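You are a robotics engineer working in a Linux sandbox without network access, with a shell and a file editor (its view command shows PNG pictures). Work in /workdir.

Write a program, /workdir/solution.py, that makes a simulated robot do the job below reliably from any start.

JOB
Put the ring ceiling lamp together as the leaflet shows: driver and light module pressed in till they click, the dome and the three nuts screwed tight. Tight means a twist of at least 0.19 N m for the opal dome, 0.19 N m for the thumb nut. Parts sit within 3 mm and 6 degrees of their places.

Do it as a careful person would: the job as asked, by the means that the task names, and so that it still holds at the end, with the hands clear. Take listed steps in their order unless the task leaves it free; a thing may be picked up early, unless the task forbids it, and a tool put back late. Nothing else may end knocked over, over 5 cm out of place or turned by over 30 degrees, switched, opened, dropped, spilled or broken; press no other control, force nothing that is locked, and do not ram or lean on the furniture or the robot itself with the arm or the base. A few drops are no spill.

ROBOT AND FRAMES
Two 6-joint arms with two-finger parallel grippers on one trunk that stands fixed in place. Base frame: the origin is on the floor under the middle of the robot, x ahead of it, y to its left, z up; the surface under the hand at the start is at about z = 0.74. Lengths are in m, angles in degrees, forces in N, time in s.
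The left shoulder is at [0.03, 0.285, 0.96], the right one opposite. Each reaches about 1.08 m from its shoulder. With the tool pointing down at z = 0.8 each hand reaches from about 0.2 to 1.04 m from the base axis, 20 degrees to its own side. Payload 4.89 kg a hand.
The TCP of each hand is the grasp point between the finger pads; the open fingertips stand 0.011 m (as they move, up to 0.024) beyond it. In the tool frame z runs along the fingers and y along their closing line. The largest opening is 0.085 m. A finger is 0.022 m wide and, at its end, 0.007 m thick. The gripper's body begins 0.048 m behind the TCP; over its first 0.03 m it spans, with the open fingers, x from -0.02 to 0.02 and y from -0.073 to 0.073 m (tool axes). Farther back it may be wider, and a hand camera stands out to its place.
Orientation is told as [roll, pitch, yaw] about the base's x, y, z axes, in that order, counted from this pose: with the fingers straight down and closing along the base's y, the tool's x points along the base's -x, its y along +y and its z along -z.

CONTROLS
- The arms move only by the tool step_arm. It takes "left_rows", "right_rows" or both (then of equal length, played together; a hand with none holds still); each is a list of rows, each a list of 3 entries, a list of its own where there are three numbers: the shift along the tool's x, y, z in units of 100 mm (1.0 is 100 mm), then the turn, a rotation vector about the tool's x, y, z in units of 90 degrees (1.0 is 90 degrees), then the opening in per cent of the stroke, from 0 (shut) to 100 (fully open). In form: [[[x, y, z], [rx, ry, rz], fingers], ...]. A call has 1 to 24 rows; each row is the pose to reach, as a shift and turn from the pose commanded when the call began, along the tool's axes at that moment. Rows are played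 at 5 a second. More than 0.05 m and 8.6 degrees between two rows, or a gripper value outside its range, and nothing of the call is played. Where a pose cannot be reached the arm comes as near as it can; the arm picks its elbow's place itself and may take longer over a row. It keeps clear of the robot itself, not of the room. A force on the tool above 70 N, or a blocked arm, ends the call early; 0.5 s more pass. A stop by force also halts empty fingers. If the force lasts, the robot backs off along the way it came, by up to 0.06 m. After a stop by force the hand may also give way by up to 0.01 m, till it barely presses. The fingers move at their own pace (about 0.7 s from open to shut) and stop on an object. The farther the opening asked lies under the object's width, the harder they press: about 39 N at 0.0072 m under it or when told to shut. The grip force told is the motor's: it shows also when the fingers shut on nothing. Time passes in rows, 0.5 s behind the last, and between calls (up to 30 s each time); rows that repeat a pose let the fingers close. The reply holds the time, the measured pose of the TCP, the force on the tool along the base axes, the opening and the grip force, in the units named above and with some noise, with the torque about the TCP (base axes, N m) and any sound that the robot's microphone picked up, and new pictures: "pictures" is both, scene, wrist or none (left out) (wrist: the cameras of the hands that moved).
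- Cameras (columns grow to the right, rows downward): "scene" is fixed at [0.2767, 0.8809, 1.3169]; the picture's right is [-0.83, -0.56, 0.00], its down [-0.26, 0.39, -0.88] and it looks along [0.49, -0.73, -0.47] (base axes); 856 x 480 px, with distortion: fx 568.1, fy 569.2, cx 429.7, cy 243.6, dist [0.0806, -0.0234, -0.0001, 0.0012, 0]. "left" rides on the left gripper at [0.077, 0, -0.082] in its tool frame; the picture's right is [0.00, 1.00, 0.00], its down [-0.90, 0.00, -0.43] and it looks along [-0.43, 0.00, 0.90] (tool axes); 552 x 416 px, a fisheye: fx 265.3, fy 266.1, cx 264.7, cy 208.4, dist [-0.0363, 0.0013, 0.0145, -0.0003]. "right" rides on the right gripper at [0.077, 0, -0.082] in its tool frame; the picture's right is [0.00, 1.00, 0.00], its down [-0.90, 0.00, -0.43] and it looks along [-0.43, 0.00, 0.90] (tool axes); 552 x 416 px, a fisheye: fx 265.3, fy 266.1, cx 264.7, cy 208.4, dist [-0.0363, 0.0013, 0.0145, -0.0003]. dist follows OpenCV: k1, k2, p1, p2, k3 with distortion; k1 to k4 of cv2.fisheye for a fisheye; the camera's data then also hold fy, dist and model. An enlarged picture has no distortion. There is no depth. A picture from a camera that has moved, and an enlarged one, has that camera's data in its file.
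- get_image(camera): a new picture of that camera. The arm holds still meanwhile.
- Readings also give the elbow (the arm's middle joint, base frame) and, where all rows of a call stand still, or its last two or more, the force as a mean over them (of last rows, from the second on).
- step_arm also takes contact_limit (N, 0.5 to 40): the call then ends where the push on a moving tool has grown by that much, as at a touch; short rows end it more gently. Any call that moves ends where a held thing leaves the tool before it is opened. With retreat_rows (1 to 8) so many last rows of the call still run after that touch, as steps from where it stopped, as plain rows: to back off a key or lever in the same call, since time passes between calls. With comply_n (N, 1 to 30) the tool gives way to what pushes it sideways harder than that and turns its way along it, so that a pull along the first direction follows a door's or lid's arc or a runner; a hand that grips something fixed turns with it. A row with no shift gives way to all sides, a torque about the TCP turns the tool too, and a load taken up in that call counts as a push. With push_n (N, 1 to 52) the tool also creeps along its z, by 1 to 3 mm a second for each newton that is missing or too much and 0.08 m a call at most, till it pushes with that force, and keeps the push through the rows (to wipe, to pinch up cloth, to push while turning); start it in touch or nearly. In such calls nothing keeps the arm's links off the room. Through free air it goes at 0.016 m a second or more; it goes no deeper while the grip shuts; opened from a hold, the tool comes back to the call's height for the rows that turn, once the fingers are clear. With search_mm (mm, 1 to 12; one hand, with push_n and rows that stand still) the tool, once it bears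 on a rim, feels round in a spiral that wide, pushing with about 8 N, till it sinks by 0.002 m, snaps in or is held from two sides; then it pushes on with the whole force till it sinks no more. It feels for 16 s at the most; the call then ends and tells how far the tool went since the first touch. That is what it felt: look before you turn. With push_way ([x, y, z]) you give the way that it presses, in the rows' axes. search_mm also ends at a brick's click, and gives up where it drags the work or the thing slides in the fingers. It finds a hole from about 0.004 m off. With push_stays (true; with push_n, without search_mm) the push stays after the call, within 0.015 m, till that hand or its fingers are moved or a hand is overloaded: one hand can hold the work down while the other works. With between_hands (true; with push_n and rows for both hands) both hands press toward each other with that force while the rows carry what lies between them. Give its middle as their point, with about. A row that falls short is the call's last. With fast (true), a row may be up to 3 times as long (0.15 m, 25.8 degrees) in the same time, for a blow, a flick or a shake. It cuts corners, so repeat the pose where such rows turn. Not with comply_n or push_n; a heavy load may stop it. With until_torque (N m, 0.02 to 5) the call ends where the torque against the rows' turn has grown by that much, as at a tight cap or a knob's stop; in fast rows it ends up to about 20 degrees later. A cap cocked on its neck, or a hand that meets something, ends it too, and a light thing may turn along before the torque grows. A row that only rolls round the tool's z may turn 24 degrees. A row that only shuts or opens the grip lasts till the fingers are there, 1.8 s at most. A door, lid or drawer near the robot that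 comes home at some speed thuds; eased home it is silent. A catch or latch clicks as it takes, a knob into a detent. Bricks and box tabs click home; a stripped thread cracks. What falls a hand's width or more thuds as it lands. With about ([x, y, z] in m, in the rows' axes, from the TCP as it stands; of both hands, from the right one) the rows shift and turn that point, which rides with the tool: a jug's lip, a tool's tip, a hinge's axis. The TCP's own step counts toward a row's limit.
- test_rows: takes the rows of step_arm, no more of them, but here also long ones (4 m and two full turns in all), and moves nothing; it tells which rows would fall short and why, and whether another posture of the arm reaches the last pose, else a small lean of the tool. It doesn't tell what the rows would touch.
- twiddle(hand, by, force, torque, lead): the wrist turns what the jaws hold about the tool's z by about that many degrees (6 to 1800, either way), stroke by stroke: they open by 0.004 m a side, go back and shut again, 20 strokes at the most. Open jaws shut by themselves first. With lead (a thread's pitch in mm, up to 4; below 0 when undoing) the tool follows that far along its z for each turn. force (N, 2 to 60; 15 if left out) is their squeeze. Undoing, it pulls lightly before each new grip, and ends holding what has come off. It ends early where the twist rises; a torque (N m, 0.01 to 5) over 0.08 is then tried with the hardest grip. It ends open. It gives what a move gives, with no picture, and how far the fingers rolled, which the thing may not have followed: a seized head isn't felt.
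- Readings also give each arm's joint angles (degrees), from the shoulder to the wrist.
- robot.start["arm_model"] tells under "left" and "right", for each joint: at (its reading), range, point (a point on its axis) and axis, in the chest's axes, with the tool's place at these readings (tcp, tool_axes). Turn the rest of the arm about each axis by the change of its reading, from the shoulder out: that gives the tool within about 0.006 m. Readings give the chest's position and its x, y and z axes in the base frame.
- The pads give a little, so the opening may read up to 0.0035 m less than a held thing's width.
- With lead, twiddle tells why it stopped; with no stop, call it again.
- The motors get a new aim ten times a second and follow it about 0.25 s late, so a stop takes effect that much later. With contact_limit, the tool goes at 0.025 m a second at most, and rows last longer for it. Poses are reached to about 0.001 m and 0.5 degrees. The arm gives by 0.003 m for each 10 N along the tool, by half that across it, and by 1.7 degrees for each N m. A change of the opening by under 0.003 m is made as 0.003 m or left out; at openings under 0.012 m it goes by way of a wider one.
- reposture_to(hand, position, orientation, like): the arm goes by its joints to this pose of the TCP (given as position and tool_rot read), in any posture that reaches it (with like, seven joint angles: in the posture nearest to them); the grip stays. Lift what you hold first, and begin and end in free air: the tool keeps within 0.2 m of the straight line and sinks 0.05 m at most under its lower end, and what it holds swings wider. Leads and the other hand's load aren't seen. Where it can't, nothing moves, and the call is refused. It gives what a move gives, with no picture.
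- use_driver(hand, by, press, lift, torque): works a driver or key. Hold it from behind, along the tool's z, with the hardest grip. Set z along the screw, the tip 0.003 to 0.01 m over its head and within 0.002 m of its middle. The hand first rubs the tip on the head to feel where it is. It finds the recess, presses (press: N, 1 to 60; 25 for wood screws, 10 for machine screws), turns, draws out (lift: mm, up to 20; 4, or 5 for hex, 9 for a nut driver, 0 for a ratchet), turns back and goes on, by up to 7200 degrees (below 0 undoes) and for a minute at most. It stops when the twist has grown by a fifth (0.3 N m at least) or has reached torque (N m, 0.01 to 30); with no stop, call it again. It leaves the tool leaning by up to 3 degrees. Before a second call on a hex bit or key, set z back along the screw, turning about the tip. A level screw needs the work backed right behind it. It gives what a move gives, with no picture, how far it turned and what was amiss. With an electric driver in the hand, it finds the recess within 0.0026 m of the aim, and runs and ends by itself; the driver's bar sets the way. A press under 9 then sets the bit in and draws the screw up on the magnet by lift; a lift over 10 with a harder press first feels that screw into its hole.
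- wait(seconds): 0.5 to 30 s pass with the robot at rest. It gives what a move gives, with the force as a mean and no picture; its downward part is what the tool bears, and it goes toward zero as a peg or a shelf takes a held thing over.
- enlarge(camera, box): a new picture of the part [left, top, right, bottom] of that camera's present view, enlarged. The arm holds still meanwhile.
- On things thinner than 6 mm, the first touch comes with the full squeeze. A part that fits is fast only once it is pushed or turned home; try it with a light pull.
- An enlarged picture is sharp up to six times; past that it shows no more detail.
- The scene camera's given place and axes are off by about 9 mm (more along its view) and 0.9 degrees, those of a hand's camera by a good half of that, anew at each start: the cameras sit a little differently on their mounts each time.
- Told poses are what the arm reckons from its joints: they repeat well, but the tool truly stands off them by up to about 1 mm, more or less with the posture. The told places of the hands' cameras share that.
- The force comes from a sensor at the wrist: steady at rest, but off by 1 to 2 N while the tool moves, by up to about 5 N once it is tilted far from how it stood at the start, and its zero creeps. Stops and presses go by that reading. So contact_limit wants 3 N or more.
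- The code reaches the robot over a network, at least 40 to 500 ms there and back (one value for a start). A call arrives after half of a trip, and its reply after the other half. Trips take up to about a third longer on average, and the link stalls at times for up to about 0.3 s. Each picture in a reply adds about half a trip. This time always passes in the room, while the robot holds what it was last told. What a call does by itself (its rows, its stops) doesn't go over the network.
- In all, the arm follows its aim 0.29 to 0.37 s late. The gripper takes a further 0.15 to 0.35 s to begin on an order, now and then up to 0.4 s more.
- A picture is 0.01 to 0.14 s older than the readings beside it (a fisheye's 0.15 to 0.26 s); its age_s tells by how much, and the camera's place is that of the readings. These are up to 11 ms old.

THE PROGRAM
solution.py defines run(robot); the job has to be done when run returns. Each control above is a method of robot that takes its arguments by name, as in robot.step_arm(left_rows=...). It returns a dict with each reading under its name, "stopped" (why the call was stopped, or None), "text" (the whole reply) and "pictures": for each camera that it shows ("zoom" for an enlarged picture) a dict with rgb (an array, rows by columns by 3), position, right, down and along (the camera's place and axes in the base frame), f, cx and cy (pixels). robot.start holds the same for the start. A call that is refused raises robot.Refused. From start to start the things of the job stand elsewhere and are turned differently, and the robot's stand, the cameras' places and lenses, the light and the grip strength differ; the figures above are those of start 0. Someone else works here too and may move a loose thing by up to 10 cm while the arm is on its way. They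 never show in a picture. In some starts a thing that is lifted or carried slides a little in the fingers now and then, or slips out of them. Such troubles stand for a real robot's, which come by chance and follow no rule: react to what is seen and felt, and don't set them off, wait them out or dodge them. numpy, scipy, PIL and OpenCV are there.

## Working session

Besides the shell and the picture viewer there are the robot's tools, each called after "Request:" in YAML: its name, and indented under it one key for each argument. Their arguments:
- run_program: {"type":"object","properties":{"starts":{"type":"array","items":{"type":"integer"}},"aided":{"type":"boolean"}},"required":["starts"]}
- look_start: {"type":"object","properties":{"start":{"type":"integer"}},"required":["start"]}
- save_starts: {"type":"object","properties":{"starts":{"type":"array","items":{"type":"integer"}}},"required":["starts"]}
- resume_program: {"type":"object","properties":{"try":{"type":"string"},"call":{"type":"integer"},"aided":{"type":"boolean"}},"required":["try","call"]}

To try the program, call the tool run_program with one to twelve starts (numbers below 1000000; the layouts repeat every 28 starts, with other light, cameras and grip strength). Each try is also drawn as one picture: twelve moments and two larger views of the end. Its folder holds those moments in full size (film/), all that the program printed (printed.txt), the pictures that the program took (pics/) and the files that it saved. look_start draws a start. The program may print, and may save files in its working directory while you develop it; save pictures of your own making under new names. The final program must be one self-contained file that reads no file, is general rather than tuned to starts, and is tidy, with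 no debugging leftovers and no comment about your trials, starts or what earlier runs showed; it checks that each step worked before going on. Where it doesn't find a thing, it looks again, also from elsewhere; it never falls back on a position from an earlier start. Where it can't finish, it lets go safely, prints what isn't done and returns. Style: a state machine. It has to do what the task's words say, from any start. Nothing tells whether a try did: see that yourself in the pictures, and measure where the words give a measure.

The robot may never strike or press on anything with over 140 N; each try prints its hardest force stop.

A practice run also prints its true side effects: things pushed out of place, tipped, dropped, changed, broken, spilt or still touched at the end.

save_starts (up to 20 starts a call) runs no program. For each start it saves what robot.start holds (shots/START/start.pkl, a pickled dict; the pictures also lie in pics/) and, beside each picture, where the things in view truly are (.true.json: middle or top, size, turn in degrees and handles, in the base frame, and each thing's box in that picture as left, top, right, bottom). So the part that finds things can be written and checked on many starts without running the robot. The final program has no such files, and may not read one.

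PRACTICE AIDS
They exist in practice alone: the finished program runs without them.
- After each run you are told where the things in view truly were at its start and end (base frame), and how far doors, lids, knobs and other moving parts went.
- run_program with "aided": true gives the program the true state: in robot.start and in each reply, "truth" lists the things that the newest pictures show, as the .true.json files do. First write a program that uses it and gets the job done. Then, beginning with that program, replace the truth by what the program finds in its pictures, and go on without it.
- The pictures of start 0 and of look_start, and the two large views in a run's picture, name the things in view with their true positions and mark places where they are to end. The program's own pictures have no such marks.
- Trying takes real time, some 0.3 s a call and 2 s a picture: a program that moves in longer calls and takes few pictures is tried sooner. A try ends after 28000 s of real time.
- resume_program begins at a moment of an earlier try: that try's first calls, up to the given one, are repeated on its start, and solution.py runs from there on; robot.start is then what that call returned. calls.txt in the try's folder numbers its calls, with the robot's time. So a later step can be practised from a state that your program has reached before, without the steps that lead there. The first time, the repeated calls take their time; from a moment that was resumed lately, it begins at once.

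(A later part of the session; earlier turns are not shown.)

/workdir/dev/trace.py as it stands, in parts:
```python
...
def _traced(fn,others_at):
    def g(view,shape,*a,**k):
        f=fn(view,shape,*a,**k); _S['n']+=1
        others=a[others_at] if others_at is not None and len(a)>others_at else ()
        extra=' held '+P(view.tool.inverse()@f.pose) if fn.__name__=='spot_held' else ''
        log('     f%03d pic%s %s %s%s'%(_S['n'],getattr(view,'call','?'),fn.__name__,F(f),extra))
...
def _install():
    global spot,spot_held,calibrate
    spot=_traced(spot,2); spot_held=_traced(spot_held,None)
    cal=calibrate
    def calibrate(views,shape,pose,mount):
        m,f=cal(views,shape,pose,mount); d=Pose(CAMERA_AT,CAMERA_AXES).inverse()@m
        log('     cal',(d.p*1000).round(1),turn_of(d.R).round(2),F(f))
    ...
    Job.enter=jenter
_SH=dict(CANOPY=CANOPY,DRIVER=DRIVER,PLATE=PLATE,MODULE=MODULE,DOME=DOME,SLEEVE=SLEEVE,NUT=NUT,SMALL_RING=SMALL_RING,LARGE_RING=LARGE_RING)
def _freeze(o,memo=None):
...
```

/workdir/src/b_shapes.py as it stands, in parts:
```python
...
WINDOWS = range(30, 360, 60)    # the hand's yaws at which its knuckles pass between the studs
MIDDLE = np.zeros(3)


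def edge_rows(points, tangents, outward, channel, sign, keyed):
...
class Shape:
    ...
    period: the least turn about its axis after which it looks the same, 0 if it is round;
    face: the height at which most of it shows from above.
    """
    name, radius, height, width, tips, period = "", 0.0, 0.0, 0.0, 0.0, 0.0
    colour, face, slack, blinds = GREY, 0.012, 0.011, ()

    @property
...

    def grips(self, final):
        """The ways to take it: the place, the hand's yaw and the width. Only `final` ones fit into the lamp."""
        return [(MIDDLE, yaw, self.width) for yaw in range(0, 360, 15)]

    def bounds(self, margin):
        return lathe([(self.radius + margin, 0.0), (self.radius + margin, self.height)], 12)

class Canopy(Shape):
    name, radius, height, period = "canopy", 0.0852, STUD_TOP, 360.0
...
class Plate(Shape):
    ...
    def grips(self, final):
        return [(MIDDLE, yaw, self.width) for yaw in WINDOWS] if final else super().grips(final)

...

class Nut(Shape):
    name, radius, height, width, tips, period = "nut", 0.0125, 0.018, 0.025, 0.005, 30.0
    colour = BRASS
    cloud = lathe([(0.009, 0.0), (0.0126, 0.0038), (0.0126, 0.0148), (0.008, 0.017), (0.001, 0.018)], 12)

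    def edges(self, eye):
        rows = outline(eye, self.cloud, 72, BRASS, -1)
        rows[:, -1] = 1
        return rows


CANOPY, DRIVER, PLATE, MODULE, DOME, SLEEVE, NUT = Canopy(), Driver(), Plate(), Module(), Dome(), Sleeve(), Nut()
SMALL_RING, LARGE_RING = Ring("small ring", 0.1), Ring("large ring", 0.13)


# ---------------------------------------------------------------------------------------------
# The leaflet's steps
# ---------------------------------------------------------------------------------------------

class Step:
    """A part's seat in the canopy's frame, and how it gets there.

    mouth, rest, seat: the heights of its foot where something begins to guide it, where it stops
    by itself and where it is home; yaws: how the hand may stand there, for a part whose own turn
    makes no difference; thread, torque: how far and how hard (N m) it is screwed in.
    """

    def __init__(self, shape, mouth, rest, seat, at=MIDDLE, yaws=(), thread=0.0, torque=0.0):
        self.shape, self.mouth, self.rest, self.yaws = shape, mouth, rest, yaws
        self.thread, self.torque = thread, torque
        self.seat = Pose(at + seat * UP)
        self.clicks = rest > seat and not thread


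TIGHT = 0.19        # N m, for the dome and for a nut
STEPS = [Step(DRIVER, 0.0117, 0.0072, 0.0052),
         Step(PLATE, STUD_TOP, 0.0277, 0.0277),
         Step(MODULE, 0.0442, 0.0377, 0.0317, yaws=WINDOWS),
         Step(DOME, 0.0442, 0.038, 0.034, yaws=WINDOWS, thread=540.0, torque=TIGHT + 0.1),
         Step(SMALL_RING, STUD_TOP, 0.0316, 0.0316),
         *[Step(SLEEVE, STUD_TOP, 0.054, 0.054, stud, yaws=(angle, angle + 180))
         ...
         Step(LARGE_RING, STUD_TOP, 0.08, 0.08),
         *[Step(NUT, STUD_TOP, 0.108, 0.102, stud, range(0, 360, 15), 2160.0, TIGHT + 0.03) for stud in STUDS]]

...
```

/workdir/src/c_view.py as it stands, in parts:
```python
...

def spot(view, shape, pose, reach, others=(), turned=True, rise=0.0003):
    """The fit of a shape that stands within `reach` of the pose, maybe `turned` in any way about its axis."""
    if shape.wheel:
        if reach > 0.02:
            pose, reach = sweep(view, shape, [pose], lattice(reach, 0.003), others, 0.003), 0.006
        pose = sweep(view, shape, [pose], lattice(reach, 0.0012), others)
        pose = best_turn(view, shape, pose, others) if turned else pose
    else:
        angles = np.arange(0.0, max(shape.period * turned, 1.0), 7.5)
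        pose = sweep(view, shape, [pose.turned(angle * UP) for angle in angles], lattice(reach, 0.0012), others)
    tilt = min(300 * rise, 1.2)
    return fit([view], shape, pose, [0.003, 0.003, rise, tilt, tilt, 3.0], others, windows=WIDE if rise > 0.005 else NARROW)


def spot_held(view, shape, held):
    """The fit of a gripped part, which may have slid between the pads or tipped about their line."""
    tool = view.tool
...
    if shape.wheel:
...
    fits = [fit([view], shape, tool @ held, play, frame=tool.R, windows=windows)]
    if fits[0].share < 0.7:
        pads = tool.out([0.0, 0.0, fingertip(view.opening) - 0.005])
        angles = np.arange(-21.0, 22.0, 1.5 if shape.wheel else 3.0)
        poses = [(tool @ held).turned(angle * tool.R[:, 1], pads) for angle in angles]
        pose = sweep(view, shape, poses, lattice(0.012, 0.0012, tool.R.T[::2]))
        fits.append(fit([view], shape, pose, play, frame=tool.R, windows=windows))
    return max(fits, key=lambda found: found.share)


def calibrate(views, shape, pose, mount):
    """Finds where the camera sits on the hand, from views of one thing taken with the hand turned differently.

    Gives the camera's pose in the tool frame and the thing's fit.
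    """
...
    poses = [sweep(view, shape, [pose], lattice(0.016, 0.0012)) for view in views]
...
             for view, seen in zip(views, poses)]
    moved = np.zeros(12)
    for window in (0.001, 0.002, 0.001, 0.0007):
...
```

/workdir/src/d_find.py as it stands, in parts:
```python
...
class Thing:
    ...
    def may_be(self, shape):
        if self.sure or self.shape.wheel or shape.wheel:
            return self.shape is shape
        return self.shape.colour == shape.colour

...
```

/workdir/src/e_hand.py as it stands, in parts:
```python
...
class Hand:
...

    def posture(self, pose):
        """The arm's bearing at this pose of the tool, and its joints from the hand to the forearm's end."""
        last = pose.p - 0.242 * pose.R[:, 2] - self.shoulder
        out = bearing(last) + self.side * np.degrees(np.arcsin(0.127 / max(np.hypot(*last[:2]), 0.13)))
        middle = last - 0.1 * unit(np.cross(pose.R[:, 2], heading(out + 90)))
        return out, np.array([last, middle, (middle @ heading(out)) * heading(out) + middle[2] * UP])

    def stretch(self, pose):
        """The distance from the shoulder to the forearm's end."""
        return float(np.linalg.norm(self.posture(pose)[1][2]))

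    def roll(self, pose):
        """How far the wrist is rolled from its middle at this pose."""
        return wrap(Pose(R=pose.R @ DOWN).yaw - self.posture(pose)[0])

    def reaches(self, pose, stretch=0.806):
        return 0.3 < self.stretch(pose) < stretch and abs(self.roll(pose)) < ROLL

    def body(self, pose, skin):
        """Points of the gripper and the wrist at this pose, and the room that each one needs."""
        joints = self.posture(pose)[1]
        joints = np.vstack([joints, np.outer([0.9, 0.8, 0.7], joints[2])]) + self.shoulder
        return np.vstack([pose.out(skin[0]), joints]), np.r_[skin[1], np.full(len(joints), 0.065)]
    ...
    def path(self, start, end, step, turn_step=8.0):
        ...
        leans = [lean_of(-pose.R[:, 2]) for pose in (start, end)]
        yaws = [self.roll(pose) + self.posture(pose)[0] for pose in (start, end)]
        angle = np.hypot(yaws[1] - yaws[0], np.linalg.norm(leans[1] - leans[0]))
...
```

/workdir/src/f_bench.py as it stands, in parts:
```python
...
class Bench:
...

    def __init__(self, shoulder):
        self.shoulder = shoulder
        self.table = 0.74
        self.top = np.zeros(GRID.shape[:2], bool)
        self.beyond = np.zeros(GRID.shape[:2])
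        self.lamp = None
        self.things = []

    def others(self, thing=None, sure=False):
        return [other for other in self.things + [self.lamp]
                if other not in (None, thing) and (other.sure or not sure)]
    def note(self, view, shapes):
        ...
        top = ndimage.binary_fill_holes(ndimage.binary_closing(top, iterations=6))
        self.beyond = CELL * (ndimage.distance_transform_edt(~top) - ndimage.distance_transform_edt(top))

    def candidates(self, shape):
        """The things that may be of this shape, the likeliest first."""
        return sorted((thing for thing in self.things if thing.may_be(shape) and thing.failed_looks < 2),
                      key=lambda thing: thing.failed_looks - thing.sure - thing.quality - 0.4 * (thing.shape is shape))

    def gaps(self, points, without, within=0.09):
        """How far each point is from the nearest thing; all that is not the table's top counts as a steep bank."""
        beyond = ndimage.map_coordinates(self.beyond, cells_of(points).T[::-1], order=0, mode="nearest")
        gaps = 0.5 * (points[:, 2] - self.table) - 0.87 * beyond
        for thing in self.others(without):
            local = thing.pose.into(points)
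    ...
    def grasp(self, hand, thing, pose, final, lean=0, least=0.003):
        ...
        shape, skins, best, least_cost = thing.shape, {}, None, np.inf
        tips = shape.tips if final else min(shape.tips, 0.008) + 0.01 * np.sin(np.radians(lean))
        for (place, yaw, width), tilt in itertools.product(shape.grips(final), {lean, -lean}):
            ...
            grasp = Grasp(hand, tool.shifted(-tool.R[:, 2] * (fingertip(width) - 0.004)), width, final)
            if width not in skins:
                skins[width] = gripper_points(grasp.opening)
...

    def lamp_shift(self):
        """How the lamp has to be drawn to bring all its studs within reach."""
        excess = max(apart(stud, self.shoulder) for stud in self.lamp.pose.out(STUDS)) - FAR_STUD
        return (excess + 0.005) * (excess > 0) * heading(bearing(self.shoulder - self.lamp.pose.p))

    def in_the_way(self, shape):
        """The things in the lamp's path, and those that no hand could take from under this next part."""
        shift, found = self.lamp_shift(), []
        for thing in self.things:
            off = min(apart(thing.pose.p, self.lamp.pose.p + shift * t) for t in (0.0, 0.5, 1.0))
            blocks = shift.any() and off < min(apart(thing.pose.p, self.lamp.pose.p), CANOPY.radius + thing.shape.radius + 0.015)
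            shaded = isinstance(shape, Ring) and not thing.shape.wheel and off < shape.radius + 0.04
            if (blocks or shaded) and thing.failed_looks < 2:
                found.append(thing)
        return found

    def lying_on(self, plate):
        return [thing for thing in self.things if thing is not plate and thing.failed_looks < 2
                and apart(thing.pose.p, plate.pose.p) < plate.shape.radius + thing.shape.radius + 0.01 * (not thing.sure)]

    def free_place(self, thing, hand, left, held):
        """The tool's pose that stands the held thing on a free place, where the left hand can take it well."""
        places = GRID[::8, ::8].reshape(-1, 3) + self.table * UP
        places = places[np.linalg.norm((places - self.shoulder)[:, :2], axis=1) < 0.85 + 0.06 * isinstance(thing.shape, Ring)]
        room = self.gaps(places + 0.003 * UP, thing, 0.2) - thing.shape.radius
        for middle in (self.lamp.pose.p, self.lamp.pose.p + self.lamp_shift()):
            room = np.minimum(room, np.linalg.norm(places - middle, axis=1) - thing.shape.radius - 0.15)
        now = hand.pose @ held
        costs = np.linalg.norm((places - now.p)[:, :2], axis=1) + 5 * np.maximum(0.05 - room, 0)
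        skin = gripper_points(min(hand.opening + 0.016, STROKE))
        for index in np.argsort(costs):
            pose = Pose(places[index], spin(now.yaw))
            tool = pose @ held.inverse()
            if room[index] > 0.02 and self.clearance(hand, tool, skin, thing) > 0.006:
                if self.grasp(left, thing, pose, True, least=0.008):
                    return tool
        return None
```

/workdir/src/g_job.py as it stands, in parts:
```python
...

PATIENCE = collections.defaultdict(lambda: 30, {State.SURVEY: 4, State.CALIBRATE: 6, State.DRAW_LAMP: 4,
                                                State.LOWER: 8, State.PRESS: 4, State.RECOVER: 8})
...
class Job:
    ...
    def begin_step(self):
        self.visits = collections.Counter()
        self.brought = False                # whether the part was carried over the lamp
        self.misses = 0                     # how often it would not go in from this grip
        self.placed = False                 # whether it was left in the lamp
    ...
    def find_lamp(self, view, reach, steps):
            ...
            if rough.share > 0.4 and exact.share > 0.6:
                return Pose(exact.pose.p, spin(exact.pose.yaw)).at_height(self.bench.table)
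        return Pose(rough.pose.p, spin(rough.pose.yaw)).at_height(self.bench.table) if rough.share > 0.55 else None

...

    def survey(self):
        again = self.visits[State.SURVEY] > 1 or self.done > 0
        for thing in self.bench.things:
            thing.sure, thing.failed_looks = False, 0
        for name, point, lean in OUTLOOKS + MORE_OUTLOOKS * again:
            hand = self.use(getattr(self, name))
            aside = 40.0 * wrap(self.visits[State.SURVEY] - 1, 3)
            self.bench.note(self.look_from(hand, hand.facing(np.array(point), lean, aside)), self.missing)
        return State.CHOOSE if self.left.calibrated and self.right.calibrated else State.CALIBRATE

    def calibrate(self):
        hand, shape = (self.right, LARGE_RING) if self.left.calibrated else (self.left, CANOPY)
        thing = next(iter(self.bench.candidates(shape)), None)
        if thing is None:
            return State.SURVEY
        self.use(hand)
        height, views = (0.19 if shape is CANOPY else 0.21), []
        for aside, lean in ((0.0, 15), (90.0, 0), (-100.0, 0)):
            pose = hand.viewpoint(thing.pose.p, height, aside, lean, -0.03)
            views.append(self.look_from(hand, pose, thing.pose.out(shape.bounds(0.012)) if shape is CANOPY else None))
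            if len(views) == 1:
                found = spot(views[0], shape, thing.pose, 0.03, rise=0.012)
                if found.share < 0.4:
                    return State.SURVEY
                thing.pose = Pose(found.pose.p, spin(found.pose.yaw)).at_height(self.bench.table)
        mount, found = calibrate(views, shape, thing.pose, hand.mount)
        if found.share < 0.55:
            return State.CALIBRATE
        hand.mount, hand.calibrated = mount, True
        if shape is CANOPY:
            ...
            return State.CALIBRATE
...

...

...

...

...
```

View /workdir/v/m.png

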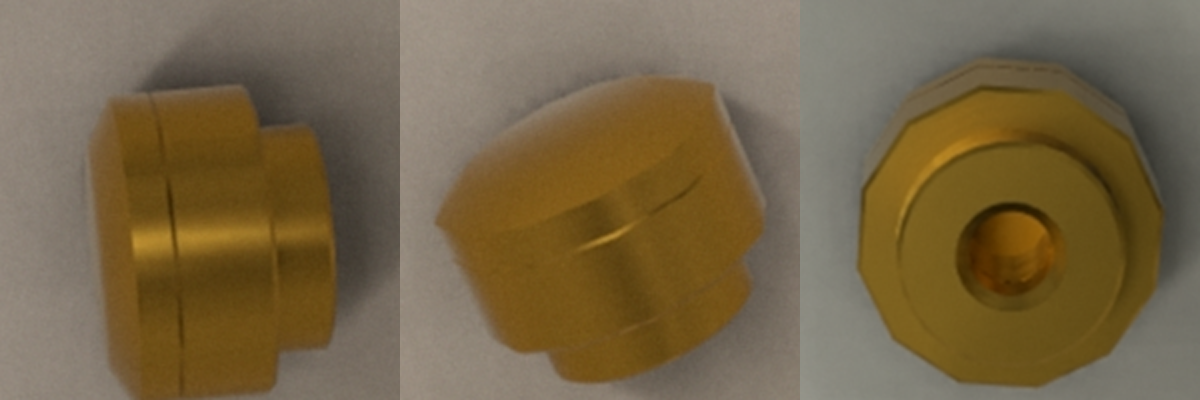

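```bash
cd /workdir && cat > ed.py <<'EOF'
def sub(path, old, new, count=1):
    s=open(path).read()
    assert s.count(old)>=1, (path, old[:70])
    open(path,'w').write(s.replace(old,new,count))
def between(path, start, end, new):
    s=open(path).read(); a=s.index(start); b=s.index(end,a+1) if end else len(s)
    open(path,'w').write(s[:a]+new+s[b:])
A,B,C,D,E,F,G=['src/%s.py'%n for n in 'a_head b_shapes c_view d_find e_hand f_bench g_job'.split()]
EOF
python3 - <<'EOF'
from ed import *
# ---- shapes
sub(B,'''    face: the height at which most of it shows from above.
    """''','''    face: the height at which most of it shows from above; frame: the part's own pose in this shape's frame.
    """''')
sub(B,'''    colour, face, slack, blinds = GREY, 0.012, 0.011, ()
''','''    colour, face, slack, blinds, frame = GREY, 0.012, 0.011, (), Pose()

    @property
    def part(self):
        """The same part standing upright."""
        return self
''')
between(B,'''    def grips(self, final):
        """The ways''','    def bounds','''    def pinches(self, final):
        """The place, the hand's yaw and the width of each way to take it. Only `final` ones fit into the lamp."""
        return [(MIDDLE, yaw, self.width) for yaw in range(0, 360, 15)]

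    def grips(self, final, lean):
        """The same with the tool leaning either way about its closing line: pads' place, yaw, tilt and width."""
        tips = self.tips if final else min(self.tips, 0.008) + 0.01 * np.sin(np.radians(lean))
        return [(place + (tips + PAD * np.cos(np.radians(lean))) * UP, yaw, tilt, width)
                for place, yaw, width in self.pinches(final) for tilt in {lean, -lean}]

''')
s=open(B).read()
a=s.index('class Canopy')
s=s[:a]+s[a:].replace('def grips(self, final)','def pinches(self, final)').replace('super().grips(final)','super().pinches(final)')
open(B,'w').write(s)
sub(B,'MIDDLE = np.zeros(3)\n','MIDDLE = np.zeros(3)\nPAD = 0.004                     # how far behind the fingertips a grip\'s place lies\n')
between(B,'class Nut(Shape)','CANOPY, DRIVER','''class Nut(Shape):
    name, radius, height, width, tips, period = "nut", 0.0125, 0.018, 0.025, 0.005, 30.0
    colour = BRASS
    boss = lathe([(0.009, 0.0), (0.009, 0.0042)], 32)
    head = lathe([(0.0126, 0.0042), (0.0126, 0.0148), (0.008, 0.017), (0.001, 0.018)], 12)
    cloud = np.vstack([boss, head])

    def edges(self, eye):
        rows = [circle(eye, MIDDLE, 0.004, 0.0, 30, ALL, GREY, 0)] * bool(unit(eye)[2] < -0.5)
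        for cloud, count, other in ((self.head, 72, (MIDDLE, -1.0, 0.009, 0.0, 0.0042)),
                                    (self.boss, 48, (MIDDLE, -1.0, 0.0124, 0.0042, 0.0148))):
            own = outline(eye, cloud, count, BRASS, -1)
            rows.append(own[~behind_tubes(own[:, :3] + 0.03 * unit(own[:, :3] - eye), eye, [other], 0.0003)])
        return np.vstack(rows)


class Tipped(Shape):
    """A small part that has toppled about this shape's y axis: onto its side, or on over onto its head."""
    tips = 0.008
    leans = {0: -38, 180: 52}       # by the hand's yaw; the side with the camera can lean less
    clear = 0.0135                  # the least height of a grip's place at these leans

    def __init__(self, righted):
        self.righted, part = righted, righted.part
        on_side = righted is part
        axes = turn([0.0, -90.0, 0.0]) @ (spin(90.0 * (part is DRIVER)) if on_side else righted.frame.R)
        low, high = (part.cloud @ axes.T).min(0), (part.cloud @ axes.T).max(0)
        self.frame = Pose(-(low + high) / 2, axes).at_height(-low[2])
        self.cloud = self.frame.out(part.cloud)
        self.name = part.name + (" on its side" if on_side else " on its head")
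        self.colour, self.width = part.colour, part.width
        self.radius, self.height = np.linalg.norm(self.cloud[:, :2], axis=1).max(), high[2] - low[2]
        self.period = (180.0 if part is SLEEVE else 360.0) if on_side else part.period
        self.hinges = np.arange(0.0, 360.0, self.period or 30.0)

    @property
    def part(self):
        return self.righted.part

    def edges(self, eye):
        rows = self.part.edges(self.frame.into(eye))
        return np.c_[self.frame.out(rows[:, :3]), rows[:, 3:6] @ self.frame.R.T, rows[:, 6:9] @ self.frame.R.T,
                     rows[:, 9:]]

    def grips(self, final, lean):
        """From a `final` grip the hand can give the part a quarter turn and set it down again."""
        place = [min(self.cloud[:, 0].max() - self.clear, 0.0), 0.0, max(self.height / 2, self.clear)]
        return [(spin(hinge) @ place, hinge + yaw, tilt, self.width) for hinge in self.hinges
                for yaw in self.leans for tilt in ([self.leans[yaw]] if final else {lean, -lean})]

    def turned_up(self, held):
        """The pose in the tool frame of the righted shape, for a final grip with this pose of the tipped one."""
        hinge = 30 * round(bearing(held.R[2]) / 30)
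        return held @ Pose(R=spin(hinge)) @ self.frame @ self.righted.frame.inverse()


''')
sub(B,'''Ring("large ring", 0.13)
''','''Ring("large ring", 0.13)
ON_SIDE = [Tipped(part) for part in (DRIVER, MODULE, DOME, NUT, SLEEVE)]
TIPPED = ON_SIDE + [Tipped(shape) for shape in ON_SIDE if shape.part is not SLEEVE]
''')
# ---- view
between(C,'def spot(view','def calibrate','''def spot(view, shape, pose, reach, others=(), turned=True, rise=0.0003):
    """The fit of a shape that stands within `reach` of the pose, maybe `turned` in any way about its axis."""
    def turns():
        return [pose.turned(angle * UP) for angle in np.arange(0.0, max(shape.period * (turned > shape.wheel), 1), 7.5)]

    if reach > 0.02:
        pose, reach = sweep(view, shape, turns(), lattice(reach, 0.003), others, 0.003), 0.006
    pose = sweep(view, shape, turns(), lattice(reach, 0.0012), others)
    if turned and shape.wheel:
        pose = best_turn(view, shape, pose, others)
    return fit([view], shape, pose, [0.003, 0.003, rise, 300 * rise, 300 * rise, 3.0], others)


def misprinted(view, found):
    """Whether the fit has the driver's label on a blank face, or its blank underside on print."""
    pose = found.pose @ found.shape.frame
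    side = unit(pose.into(view.camera.p))[2]
    if found.shape.part is not DRIVER or abs(side) < 0.3:
        return False
    face = lattice(1.0, 0.05) * [0.026, 0.011, 0.0] + DRIVER.height * (side > 0) * UP
    grey = ndimage.map_coordinates(view.channels[0], view.project(pose.out(face)).T[::-1], order=1, mode="nearest")
    return (grey.std() > 0.07) != (side > 0)


def identify(view, shapes, place, reach, others):
    """The best fit at a place among these parts, be they upright or tipped over."""
    fits = [spot(view, shape, Pose(place), reach, others) for shape in shapes]
    fits += [spot(view, shape, Pose(place), reach, others) for shape in TIPPED if shape.part in shapes]
    return max(fits, key=lambda found: found.share + 0.06 * (found.shape in shapes) - 0.3 * misprinted(view, found))


def spot_held(view, shape, held):
    """The fit of a gripped part, which may have slid between the pads or tipped about their line."""
    tool = view.tool
    play, windows = [0.002, 0.001, 0.002, 1.0, 1.5, 1.5], NARROW
    if shape.wheel:
        play, windows = [0.002, 0.002, 0.006, 3.0, 3.0, 1.5], WIDE
    pads = tool.out([0.0, 0.0, fingertip(view.opening) - PAD])
    poses = [(tool @ held).turned(angle * tool.R[:, 1], pads) for angle in np.arange(-21.0, 22.0, 3.0 / (1 + shape.wheel))]
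    slid = sweep(view, shape, poses, lattice(0.0144, 0.0012, tool.R.T[::2]))
    kept, slid = (fit([view], shape, pose, play, frame=tool.R, windows=windows) for pose in (tool @ held, slid))
    return slid if slid.share > kept.share + 0.05 else kept


def first_sight(view, shape, pose, mount):
    """Tries places of the camera along its view; gives the one from which the thing fits best, and that fit."""
    tries = []
    for depth in np.arange(-0.03, 0.031, 0.006):
        view.camera = view.tool @ mount @ Pose(depth * UP)
        tries.append((mount @ Pose(depth * UP), spot(view, shape, pose, 0.04, rise=0.001)))
    return max(tries, key=lambda tried: tried[1].share)


''')
sub(C,'''    stiffness = 1 / np.r_[[0.006] * 3, np.radians([0.8] * 3), 0.02, 0.02, 0.0005, np.radians([0.1, 0.1, 5.0])] ** 2
    poses = [sweep(view, shape, [pose], lattice(0.016, 0.0012)) for view in views]
    poses = [fit([view], shape, seen, [0.006, 0.006, 0.012, 1, 1, 3], windows=WIDE).pose
             for view, seen in zip(views, poses)]
''','''    stiffness = 1 / np.r_[[0.008] * 3, np.radians([0.8] * 3), 0.02, 0.02, 0.0001, np.radians([0.1, 0.1, 5.0])] ** 2
    poses = []
    for view in views:
        view.camera = view.tool @ mount
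        seen = spot(view, shape, pose, 0.04, turned=False).pose
        poses.append(fit([view], shape, seen, [0.006, 0.006, 0.012, 1, 1, 3], windows=WIDE).pose)
''')
# ---- find
sub(D,'''            return self.shape is shape
''','''            return self.shape.part is shape
''')
# ---- hand
between(E,'    def posture(self','    def reaches','''    def posture(self, pose):
        """The arm's bearing at this pose of the tool, and its joints from the hand to the forearm's end."""
        last = pose.p - 0.242 * pose.R[:, 2] - self.shoulder
        out = bearing(last) + self.side * np.degrees(np.arcsin(0.127 / max(np.hypot(*last[:2]), 0.13)))
        middle = last - 0.1 * unit(np.cross(pose.R[:, 2], heading(out + 90)))
        return out, np.array([last, middle, (middle @ heading(out)) * heading(out) + middle[2] * UP])

    def stretch(self, pose):
        """The distance from the shoulder to the forearm's end."""
        return float(np.linalg.norm(self.posture(pose)[1][2]))

    def roll(self, pose):
        """How far the wrist is rolled from its middle at this pose."""
        last, middle, _ = self.posture(pose)[1]
        return bearing((middle - last) @ pose.R)

    def yaw(self, pose):
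        """The tool's yaw at this pose, counted on past a half turn where the wrist's roll takes it there."""
        about = self.posture(pose)[0] + self.roll(pose)
        return about + wrap(Pose(R=pose.R @ DOWN).yaw - about)

''')
sub(E,'yaws = [self.roll(pose) + self.posture(pose)[0] for pose in (start, end)]','yaws = [self.yaw(pose) for pose in (start, end)]')
# ---- bench
between(F,'        tips = shape.tips if final','            if width not in skins','''        for place, yaw, tilt, width in shape.grips(final, lean):
            tool = tool_pose(pose.out(place), pose.yaw + yaw, tilt * heading(pose.yaw + yaw + 90))
            grasp = Grasp(hand, tool.shifted(-tool.R[:, 2] * (fingertip(width) - PAD)), width, final)
''')
sub(F,'''        self.things = []

''','''        self.things = []
        self.covered = None         # where a thing lies that the lamp keeps the hands from

''')
sub(F,'''        self.beyond = CELL * (ndimage.distance_transform_edt(~top) - ndimage.distance_transform_edt(top))
''','''        self.beyond = CELL * (ndimage.distance_transform_edt(~top) - ndimage.distance_transform_edt(top))

    def off_top(self, points):
        """How far the points lie outside the table's free top; less than nothing inside it."""
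        return ndimage.map_coordinates(self.beyond, cells_of(points).T[::-1], order=0, mode="nearest")
''')
sub(F,'''        beyond = ndimage.map_coordinates(self.beyond, cells_of(points).T[::-1], order=0, mode="nearest")
        gaps = 0.5 * (points[:, 2] - self.table) - 0.87 * beyond
''','''        gaps = 0.5 * (points[:, 2] - self.table) - 0.87 * self.off_top(points)
''')
between(F,'    def candidates','    def gaps','''    def likely(self, quality=-0.3):
        """The things that are worth a close look."""
        return [thing for thing in self.things if thing.failed_looks < 2 and thing.quality > quality
                and self.off_top(thing.pose.p[None])[0] < 0.02]

    def candidates(self, shape, quality=-0.3):
        """The things that may be of this shape, the likeliest first."""
        return sorted((thing for thing in self.likely(quality) if thing.may_be(shape)),
                      key=lambda thing: thing.failed_looks - thing.sure - thing.quality - 0.4 * (thing.shape is shape))

''')
between(F,'    def lamp_shift',None,'''    def lamp_shift(self):
        """The least shift of the lamp that has all its studs within reach and lays a covered thing open."""
        lamp, shifts = self.lamp, lattice(0.12, 0.005)
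        spare = 0.005 * np.any(np.abs(shifts) > 0.001, 1)
        studs = lamp.pose.out(STUDS) + shifts[:, None] - self.shoulder
        faults = np.maximum(np.hypot(studs[..., 0], studs[..., 1]).max(1) + spare - FAR_STUD, 0)
        if self.covered is not None:
            room = np.linalg.norm(lamp.pose.p + shifts - self.covered, axis=1) - lamp.shape.radius
            faults += np.maximum(0.06 + 4 * spare - room, 0)
            faults += np.maximum(self.off_top(lamp.pose.p + shifts) + lamp.shape.radius, 0) * (spare > 0)
        return np.round(shifts[np.argmin(20 * faults + np.linalg.norm(shifts, axis=1))], 4)

    def in_the_way(self, shape):
        """The things in the lamp's path, and those that no hand could take from under this next part."""
        middle, shift, found = self.lamp.pose.p, self.lamp_shift(), []
        for thing in self.likely():
            off = min(apart(thing.pose.p, middle + shift * t) for t in (0.0, 0.5, 1.0))
            blocks = off < min(apart(thing.pose.p, middle), self.lamp.shape.radius + thing.shape.radius + 0.015)
            shaded = isinstance(shape, Ring) and not thing.shape.wheel and off < shape.radius + 0.04
            if (blocks or shaded) and (self.covered is None or apart(thing.pose.p, self.covered) > 0.02):
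                found.append(thing)
        return found

    def lying_on(self, plate):
        return [thing for thing in self.likely() if thing is not plate and apart(thing.pose.p, plate.pose.p)
                < plate.shape.radius + thing.shape.radius + 0.01 * (not thing.sure)]

    def free_place(self, thing, hand, left, held):
        """The tool's pose that stands the held thing on a free place, where the left hand can take it well."""
        shape, now = thing.shape, hand.pose @ held
        places = GRID[::8, ::8].reshape(-1, 3) + self.table * UP
        reach = 0.91 if isinstance(shape, Ring) else 0.85 if shape is shape.part else 0.7
        places = places[np.linalg.norm((places - self.shoulder)[:, :2], axis=1) < reach]
        room = self.gaps(places + 0.003 * UP, thing, 0.2) - shape.radius
        for middle in (self.lamp.pose.p, self.lamp.pose.p + self.lamp_shift()):
            room = np.minimum(room, np.linalg.norm(places - middle, axis=1) - shape.radius - 0.15)
        places, room = places[room > 0.02], room[room > 0.02]
        costs = np.linalg.norm((places - now.p)[:, :2], axis=1) + 5 * np.maximum(0.05 - room, 0)
        skin = gripper_points(min(hand.opening + 0.016, STROKE))
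        for place in places[np.argsort(costs)]:
            poses = [Pose(place, spin(now.yaw + angle)) for angle in range(0, 360, 30)]
            for pose in sorted(poses, key=lambda pose: hand.effort(pose @ held.inverse()))[:4]:
                tool = pose @ held.inverse()
                if self.clearance(hand, tool, skin, thing) > 0.006 and self.grasp(left, thing, pose, True, least=0.008):
                    return tool
        return None
''')
sub(E,'''    def body(self''','''    def effort(self, pose):
        """A measure of how far the wrist has to roll for this pose and how far the arm has to stretch."""
        return abs(self.roll(pose) - self.roll(self.pose)) / 180 + 3 * self.stretch(pose)

    def body(self''')
# ---- job
between(G,'    def survey(self)','    def set_down','''    def survey(self):
        self.surveys += 1
        for thing in self.bench.things:
            thing.sure, thing.failed_looks = False, 0
        for name, point, lean in OUTLOOKS + MORE_OUTLOOKS * (self.surveys > 1):
            hand = self.use(getattr(self, name))
            pose = hand.facing(np.array(point), lean, 40.0 * wrap(self.surveys - 1, 3))
            self.bench.note(self.look_from(hand, pose), self.missing)
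        return State.CHOOSE if self.left.calibrated and self.right.calibrated else State.CALIBRATE

    def calibrate(self):
        hand, shape = (self.right, LARGE_RING) if self.left.calibrated else (self.left, CANOPY)
        thing = next(iter(self.bench.candidates(shape)), None)
        if thing is None:
            return State.SURVEY
        self.use(hand)
        height, views = (0.19 if shape is CANOPY else 0.21), []
        for aside, lean in ((0.0, 15), (90.0, 0), (-100.0, 0)):
            pose = hand.viewpoint(thing.pose.p, height, aside, lean, -0.03)
            views.append(self.look_from(hand, pose, thing.pose.out(shape.bounds(0.02)) if shape is CANOPY else None))
            if len(views) == 1:
                mount, found = first_sight(views[0], shape, thing.pose, hand.mount)
                if found.share < 0.4:
                    return State.SURVEY
                thing.pose = self.bench.standing(found.pose)
        mount, found = calibrate(views, shape, thing.pose, mount)
        if found.share < 0.55:
            return State.SURVEY
        hand.mount, hand.calibrated = mount, True
        thing.pose, thing.sure = self.bench.standing(found.pose), True
        if shape is not CANOPY:
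            return State.CHOOSE
        self.bench = Bench(hand.shoulder, Thing(Lamp([]), thing.pose, 1.0, True))
        self.surveys = 0
        return State.SURVEY

    def choose(self):
        bench = self.bench
        if self.done == len(STEPS):
            return State.FINISH
        bench.things = [thing for thing in bench.things if any(map(thing.may_be, self.missing))]
        blocking = bench.in_the_way(self.step.shape)
        if not blocking and bench.lamp_shift().any():
            return State.DRAW_LAMP
        candidates = bench.candidates(self.step.shape, -0.3 - 0.3 * self.surveys)
        if not blocking and candidates and self.step.shape is PLATE:
            blocking = bench.lying_on(candidates[0])
        if not blocking + candidates:
            return State.SURVEY
        self.thing, self.aside, bench.covered = (blocking + candidates)[0], bool(blocking), None
        return State.LOOK

    def draw_lamp(self):
        hand, lamp, shift = self.use(self.left), self.bench.lamp, self.bench.lamp_shift()
        stud = max(lamp.pose.out(lamp.shape.studs.studs), key=lambda point: point @ shift)
        grip = hand.facing(stud + (STUD_TOP - 0.008 + fingertip(2 * STUD_RADIUS)) * UP, 0, 90.0)
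        hand.asked = 0.04
        self.travel(hand, grip.at_height(self.ceiling))
        if hand.go(grip, step=0.005, contact_limit=5):
            hand.fingers(0.0)
            if hand.opening > STUD_RADIUS:
                hand.go(hand.aim.shifted(shift), step=0.005)
        hand.fingers(0.04)
        return State.INSPECT

    def look(self):
        bench, thing = self.bench, self.thing
        left, right = (apart(thing.pose.p, hand.shoulder) for hand in (self.left, self.right))
        hand = self.use(self.left if left < max(0.97, right + 0.2) else self.right)
        height, aside = (0.22 if thing.shape.wheel else TRAVEL), 70.0 * thing.failed_looks
        view = self.look_from(hand, hand.viewpoint(thing.pose.p, height, aside))
        bench.note(view, self.missing)
        thing = min((other for other in bench.things if other.is_at(thing)), default=None,
                    key=lambda other: apart(other.pose.p, thing.pose.p))
        if thing is None:
            return State.CHOOSE
        shapes, others = [thing.shape], bench.others(thing, sure=True)
        if not thing.shape.wheel:
            view = hand.view(thing.pose.out((DRIVER if thing.shape.colour == GREY else NUT).bounds(0.025)))
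            shapes = [shape for shape in self.missing if not shape.wheel and shape.colour == thing.shape.colour]
        found = identify(view, shapes, bench.standing(thing.pose).p, 0.016 + 0.016 * thing.failed_looks, others)
        if thing.sure and thing.shape in ON_SIDE:
            known = spot(view, thing.shape, thing.pose, 0.008, others, turned=False)
            found = known if known.share > found.share - 0.08 else found
        if found.share < 0.55:
            thing.sure = False
            thing.failed_looks += 1
            return State.CHOOSE
        thing.shape, thing.pose, thing.sure, thing.quality = found.shape, found.pose, True, max(thing.quality, 0.0)
        self.thing = thing
        wanted = thing.shape.part is self.step.shape and not (thing.shape is PLATE and bench.lying_on(thing))
        return State.PICK if wanted or self.aside else State.CHOOSE

    def pick(self):
        bench, thing = self.bench, self.thing
        grasp = self.grasp = bench.plan((self.left, self.right), thing, not self.aside or thing.shape in TIPPED)
        if grasp is None:
            return self.make_room()
        hand = self.use(grasp.hand)
        hand.asked = max(grasp.opening, 0.06)
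        self.travel(hand, grasp.pose.at_height(self.ceiling))
        if Pose(R=grasp.pose.R @ DOWN).tilt > 20.0:
            hand.move(grasp.pose.shifted(0.07 * UP))
        points = thing.pose.out(thing.shape.bounds(0.012))
        view = hand.view(None if thing.shape.wheel else points)
        found = spot(view, thing.shape, thing.pose, 0.005, bench.others(thing, sure=True), turned=False)
        if found.share < 0.5 and found.count > 20:
            thing.sure = False
            return State.LOOK
        moved = found.pose.p - thing.pose.p
        grip = grasp.pose.shifted(moved * [1, 1, 0])
        thing.pose, hand.asked = found.pose, grasp.opening
        hand.move(grip.shifted(0.05 * UP))
        if not hand.go(grip, step=0.005, contact_limit=6):
            thing.sure = False
            return State.LOOK
        hand.settle(grip)
        hand.fingers(0.0)
        if not hand.holds(grasp.width):
            self.let_go(0.016)
            thing.sure = False
            return State.LOOK
        self.held = hand.pose.inverse() @ thing.pose
        bench.things.remove(thing)
        hand.move(hand.aim.shifted(0.045 * UP), step=0.015)
        self.measure_hold()
        if grasp.final and thing.shape in TIPPED:
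            thing.shape, self.held, grasp.final = thing.shape.righted, thing.shape.turned_up(self.held), False
        return State.ALIGN if grasp.final else State.SET_DOWN

    def make_room(self):
        """Chooses what to shift when no hand can get at the thing: the lamp or the nearest neighbour."""
        bench, place = self.bench, self.thing.pose.p
        nearest = min([thing for thing in bench.likely() if thing is not self.thing] + [bench.lamp],
                      key=lambda thing: apart(thing.pose.p, place) - thing.shape.radius)
        if nearest is bench.lamp:
            bench.covered = place
            return State.CHOOSE
        self.thing, self.aside = nearest, True
        return State.LOOK

''')
sub(F,'''    def __init__(self, shoulder):
        self.shoulder = shoulder
        self.table = 0.74
''','''    def __init__(self, shoulder, lamp=None):
        self.shoulder, self.lamp = shoulder, lamp
        self.table = 0.74
''')
sub(F,'''        self.lamp = None
''','')
sub(F,'''    def others(self''','''    def standing(self, pose):
        """The pose set upright on the table."""
        return Pose(pose.p, spin(pose.yaw)).at_height(self.table)

    def others(self''')
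sub(G,'return Pose(exact.pose.p, spin(exact.pose.yaw)).at_height(self.bench.table)','return self.bench.standing(exact.pose)')
sub(G,'return Pose(rough.pose.p, spin(rough.pose.yaw)).at_height(self.bench.table) if','return self.bench.standing(rough.pose) if')
sub(G,'''        self.visits = collections.Counter()
''','''        self.visits = collections.Counter()
        self.surveys = 0                    # how often the table was searched for this step's part
''')
sub(G,'State.SURVEY: 4, State.CALIBRATE: 6, State.DRAW_LAMP: 4','State.SURVEY: 6, State.CALIBRATE: 6, State.DRAW_LAMP: 6')
sub(G,'''        self.measure_hold()
        if self.step.shape is not PLATE:''','''        self.measure_hold()
        self.target = self.seating(self.target)
        if Pose(R=self.target.R @ DOWN).tilt > 5.0:
            return State.SET_DOWN
        if self.step.shape is not PLATE:''')
between(G,'    def turn(self)','    def regrip','''    def turn(self):
        hand, step = self.left, self.step
        first = self.turned == 0
        angle = min(60 * ((hand.roll(hand.aim) + ROLL) // 60), 120 if first and step.shape is NUT else 300)
        if step.shape is NUT:
            self.snug = self.twist(angle, 8.0 if first else 23.0, push_n=4, until_torque=0.15)
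        else:
            self.snug = self.twist(angle, 8.0, push_n=6, until_torque=0.19)
        if not hand.holds(step.shape.width):
            raise Stopped
        if self.snug and self.turned < 0.6 * step.thread:
            self.twist(10.0, 4.0, push_n=4)
            self.snug = hand.reading("torque")[2] > 0.12
        if self.snug and first:
            self.twist(-min(self.turned + 30, ROLL - hand.roll(hand.aim)), 8.0)
            self.turned, self.snug, self.placed = 0.0, False, False
            self.misses += 1
            hand.go(hand.aim.at_height(self.ceiling), step=0.002, contact_limit=6)
            return State.ALIGN
        return State.REGRIP if self.turned < 1.5 * step.thread else State.RELEASE

''')
between(G,'    def tighten(self)','    def release','''    def tighten(self):
        """A stop by torque backs the hand off a little, so the last of the twist is given without one."""
        step = self.step
        self.snug = self.twist(45.0, 3.0, push_n=5, until_torque=step.torque)
        if not self.snug:
            return State.REGRIP
        self.twist(48.0 if step.shape is NUT else 10.0, 8.0 if step.shape is NUT else 4.0, push_n=5)
        self.fixed = True
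        return State.RELEASE

''')
sub(B,'thread=540.0, torque=TIGHT + 0.1','thread=540.0, torque=TIGHT + 0.06')
sub(B,'2160.0, TIGHT + 0.03','2160.0, TIGHT + 0.01')
between(G,'    def recover(self)','    def finish','''    def recover(self):
        hand = self.hand
        hand.rest()
        hand.aim, lost = hand.pose, self.held and not hand.holds(self.grasp.width)
        if self.held and (self.placed or lost):
            self.let_go(self.thing.shape.slack)
        if hand.aim.p[2] < self.ceiling:
            hand.go(hand.aim.at_height(self.ceiling), step=0.005, contact_limit=15)
        if self.held:
            return State.ALIGN if self.grasp.final else State.SET_DOWN
        if lost:
            below = self.bench.standing(hand.pose).p
            self.bench.note(self.look_from(hand, hand.viewpoint(below, 0.24)), self.missing)
        return State.INSPECT if self.bench.lamp else State.SURVEY

''')
sub('dev/trace.py',"SMALL_RING=SMALL_RING,LARGE_RING=LARGE_RING)","SMALL_RING=SMALL_RING,LARGE_RING=LARGE_RING,**{t.name:t for t in TIPPED})")
sub('dev/trace.py',"""        f=fn(view,shape,*a,**k); _S['n']+=1
""","""        _S['depth']=_S.get('depth',0)+1
        try: f=fn(view,shape,*a,**k)
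        finally: _S['depth']-=1
        if _S['depth']: _S.setdefault('inner',[]).append(f); return f
        if fn.__name__=='first_sight': log('     first',F(f[1])); _S['inner']=[]; return f
        _S['n']+=1; inner=_S.pop('inner',[])
""")
sub('dev/trace.py',"""if fn.__name__=='spot_held' else ''""","""if fn.__name__=='spot_held' else ' next '+', '.join('%s %.2f'%(x.shape.name,x.share) for x in sorted(inner,key=lambda x:-x.share) if x is not f and x.share>.5) if inner else ''""")
sub('dev/trace.py',"global spot,spot_held,calibrate","global spot,spot_held,calibrate,identify,first_sight\n    identify=_traced(identify,2); first_sight=_traced(first_sight,None)")
sub('dev/trace.py',"m,f=cal(views,shape,pose,mount); d=","_S['depth']=1; m,f=cal(views,shape,pose,mount); _S['depth']=0; _S['inner']=[]; d=")
EOF
./build.sh dev/common.py && cat > t2.py <<'EOF'
from off import *
from multiprocessing import Pool
def one(run):
    out=[]; V=views(run); import re
    for l in open('runs/%s/log.txt'%run):
        m=re.match(r'\s+f\d+ pic(\d+) spot (nut|sleeve|driver|dome|light module) \((\S+) (\S+) (\S+) .* sh (\S+)',l)
        if not m: continue
        c=int(m.group(1)); d=V[c]
        if d['state']!='LOOK' or d.get('did'): continue
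        d['did']=1
        v=vload(d); tr=[t for t in d['truth'] or [] if t['name'] in('thumb nut','spacer sleeve','lamp driver','opal dome','light module')]
        p=np.array([float(m.group(3))/1000,float(m.group(4))/1000,.74])
        t=min(tr,key=lambda t:apart(t['centre'],p),default=None)
        if t is None or apart(t['centre'],p)>.03: t=dict(name='none',tilt=0,centre=p)
        shapes=[NUT,SLEEVE] if m.group(2) in('nut','sleeve') else [DRIVER,MODULE,DOME]
        t0=time.time()
        fits=[spot(v,s,Pose(p),.016) for s in shapes+[x for x in TIPPED if x.part in shapes]]
        fits.sort(key=lambda f:-(f.share+.06*(f.shape in shapes)-.3*misprinted(v,f)))
        out.append((run[4:],c,t['name'],t['tilt'],[(f.shape.name,round(f.share,2),int(misprinted(v,f))) for f in fits[:2]],round(fits[0].pose.yaw),round(time.time()-t0,1)))
    return out
if __name__=='__main__':
    R=sum(Pool(4).map(one,['018_start%d'%s for s in (0,1,2,4,7,8,10)]),[])
    ok=collections.defaultdict(list)
    for r in R:
        if r[2]=='none': ok['none'].append(r[4][0][1])
        elif r[3]<10 and NAMES.get(r[4][0][0])==r[2] and r[4][0][1]>.8 and r[4][0][1]>r[4][1][1]-.03: ok[r[2]].append((r[4][0][1],r[4][1][1]-.3*r[4][1][2]))
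        else: print(*r)
    for k,v in ok.items(): print(k,len(v),np.min(v,0),np.max(v,0))
    print('time',max(r[-1] for r in R))
EOF
nproc; python3 t2.py 2>&1 | tail -40 | cut -c1-170
```

```text
2
start1 781 thumb nut 180 [('nut', np.float64(0.93), 0), ('nut on its head', np.float64(0.8), 0)] 8 2.0
start1 832 thumb nut 180 [('nut', np.float64(0.94), 0), ('nut on its head', np.float64(0.82), 0)] 9 2.2
start1 885 thumb nut 180 [('nut', np.float64(0.92), 0), ('nut on its head', np.float64(0.81), 0)] 9 2.2
start2 908 thumb nut 84 [('nut on its side', np.float64(0.63), 0), ('sleeve', np.float64(0.52), 0)] 51 1.9
start2 912 thumb nut 84 [('sleeve', np.float64(0.45), 0), ('nut on its side', np.float64(0.51), 0)] 1 2.0
start2 947 thumb nut 84 [('nut on its side', np.float64(0.61), 0), ('sleeve', np.float64(0.46), 0)] 51 2.1
start2 951 thumb nut 84 [('sleeve', np.float64(0.46), 0), ('nut on its side', np.float64(0.49), 0)] 0 2.0
start2 988 thumb nut 84 [('nut on its side', np.float64(0.61), 0), ('sleeve', np.float64(0.44), 0)] 51 2.1
start2 992 thumb nut 84 [('nut on its side', np.float64(0.56), 0), ('sleeve', np.float64(0.41), 0)] 52 2.2
start2 1026 thumb nut 84 [('nut on its side', np.float64(0.63), 0), ('sleeve', np.float64(0.55), 0)] 51 2.2
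start2 1030 thumb nut 84 [('nut on its side', np.float64(0.51), 0), ('sleeve', np.float64(0.44), 0)] 54 2.1
start4 765 thumb nut 0 [('nut', np.float64(0.64), 0), ('nut on its head', np.float64(0.57), 0)] 12 2.2
start10 719 thumb nut 84 [('nut on its side', np.float64(0.68), 0), ('sleeve', np.float64(0.5), 0)] 46 1.0
start10 723 thumb nut 84 [('nut', np.float64(0.6), 0), ('nut on its head', np.float64(0.53), 0)] -1 1.0
start10 730 thumb nut 84 [('nut', np.float64(0.54), 0), ('nut on its head', np.float64(0.54), 0)] -1 0.9
start10 764 thumb nut 84 [('nut on its side', np.float64(0.65), 0), ('sleeve', np.float64(0.59), 0)] 46 0.9
start10 768 thumb nut 84 [('nut', np.float64(0.6), 0), ('nut on its side', np.float64(0.57), 0)] -1 0.9
start10 775 thumb nut 84 [('nut', np.float64(0.54), 0), ('nut on its head', np.float64(0.55), 0)] -1 0.9
start10 782 thumb nut 84 [('nut', np.float64(0.57), 0), ('nut on its head', np.float64(0.57), 0)] -1 0.6
start10 789 thumb nut 84 [('nut', np.float64(0.56), 0), ('nut on its side', np.float64(0.52), 0)] -1 0.6
start10 796 thumb nut 84 [('nut', np.float64(0.56), 0), ('nut on its head', np.float64(0.52), 0)] -1 0.6
start10 803 thumb nut 84 [('nut', np.float64(0.5), 0), ('nut on its head', np.float64(0.56), 0)] -1 0.5
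start10 810 thumb nut 84 [('nut', np.float64(0.57), 0), ('nut on its head', np.float64(0.52), 0)] -1 0.5
start10 844 thumb nut 84 [('nut on its side', np.float64(0.69), 0), ('sleeve', np.float64(0.57), 0)] 44 0.6
start10 848 thumb nut 84 [('nut', np.float64(0.57), 0), ('nut on its head', np.float64(0.57), 0)] -1 0.8
start10 883 thumb nut 84 [('nut on its side', np.float64(0.71), 0), ('sleeve', np.float64(0.5), 0)] 47 0.9
start10 887 thumb nut 84 [('nut', np.float64(0.6), 0), ('nut on its head', np.float64(0.55), 0)] 0 0.9
start10 894 thumb nut 84 [('nut', np.float64(0.58), 0), ('nut on its side', np.float64(0.56), 0)] -1 0.9
start10 928 thumb nut 84 [('nut on its side', np.float64(0.71), 0), ('sleeve', np.float64(0.56), 0)] 45 0.9
start10 932 thumb nut 84 [('nut', np.float64(0.57), 0), ('nut on its head', np.float64(0.57), 0)] -1 0.9
start10 939 thumb nut 84 [('nut', np.float64(0.58), 0), ('nut on its head', np.float64(0.55), 0)] 0 0.8
start10 946 thumb nut 84 [('nut', np.float64(0.54), 0), ('nut on its head', np.float64(0.58), 0)] 0 0.8
start10 953 thumb nut 84 [('nut', np.float64(0.57), 0), ('nut on its head', np.float64(0.55), 0)] -1 0.9
lamp driver 9 [0.83 0.67] [1.   0.72]
light module 9 [0.88 0.78] [1. 1.]
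opal dome 20 [0.97 0.29] [1.   0.61]
none 6 0.5 0.65
spacer sleeve 25 [0.96 0.29] [1.   0.49]
thumb nut 35 [0.88 0.63] [1.   0.84]
time 5.6
```

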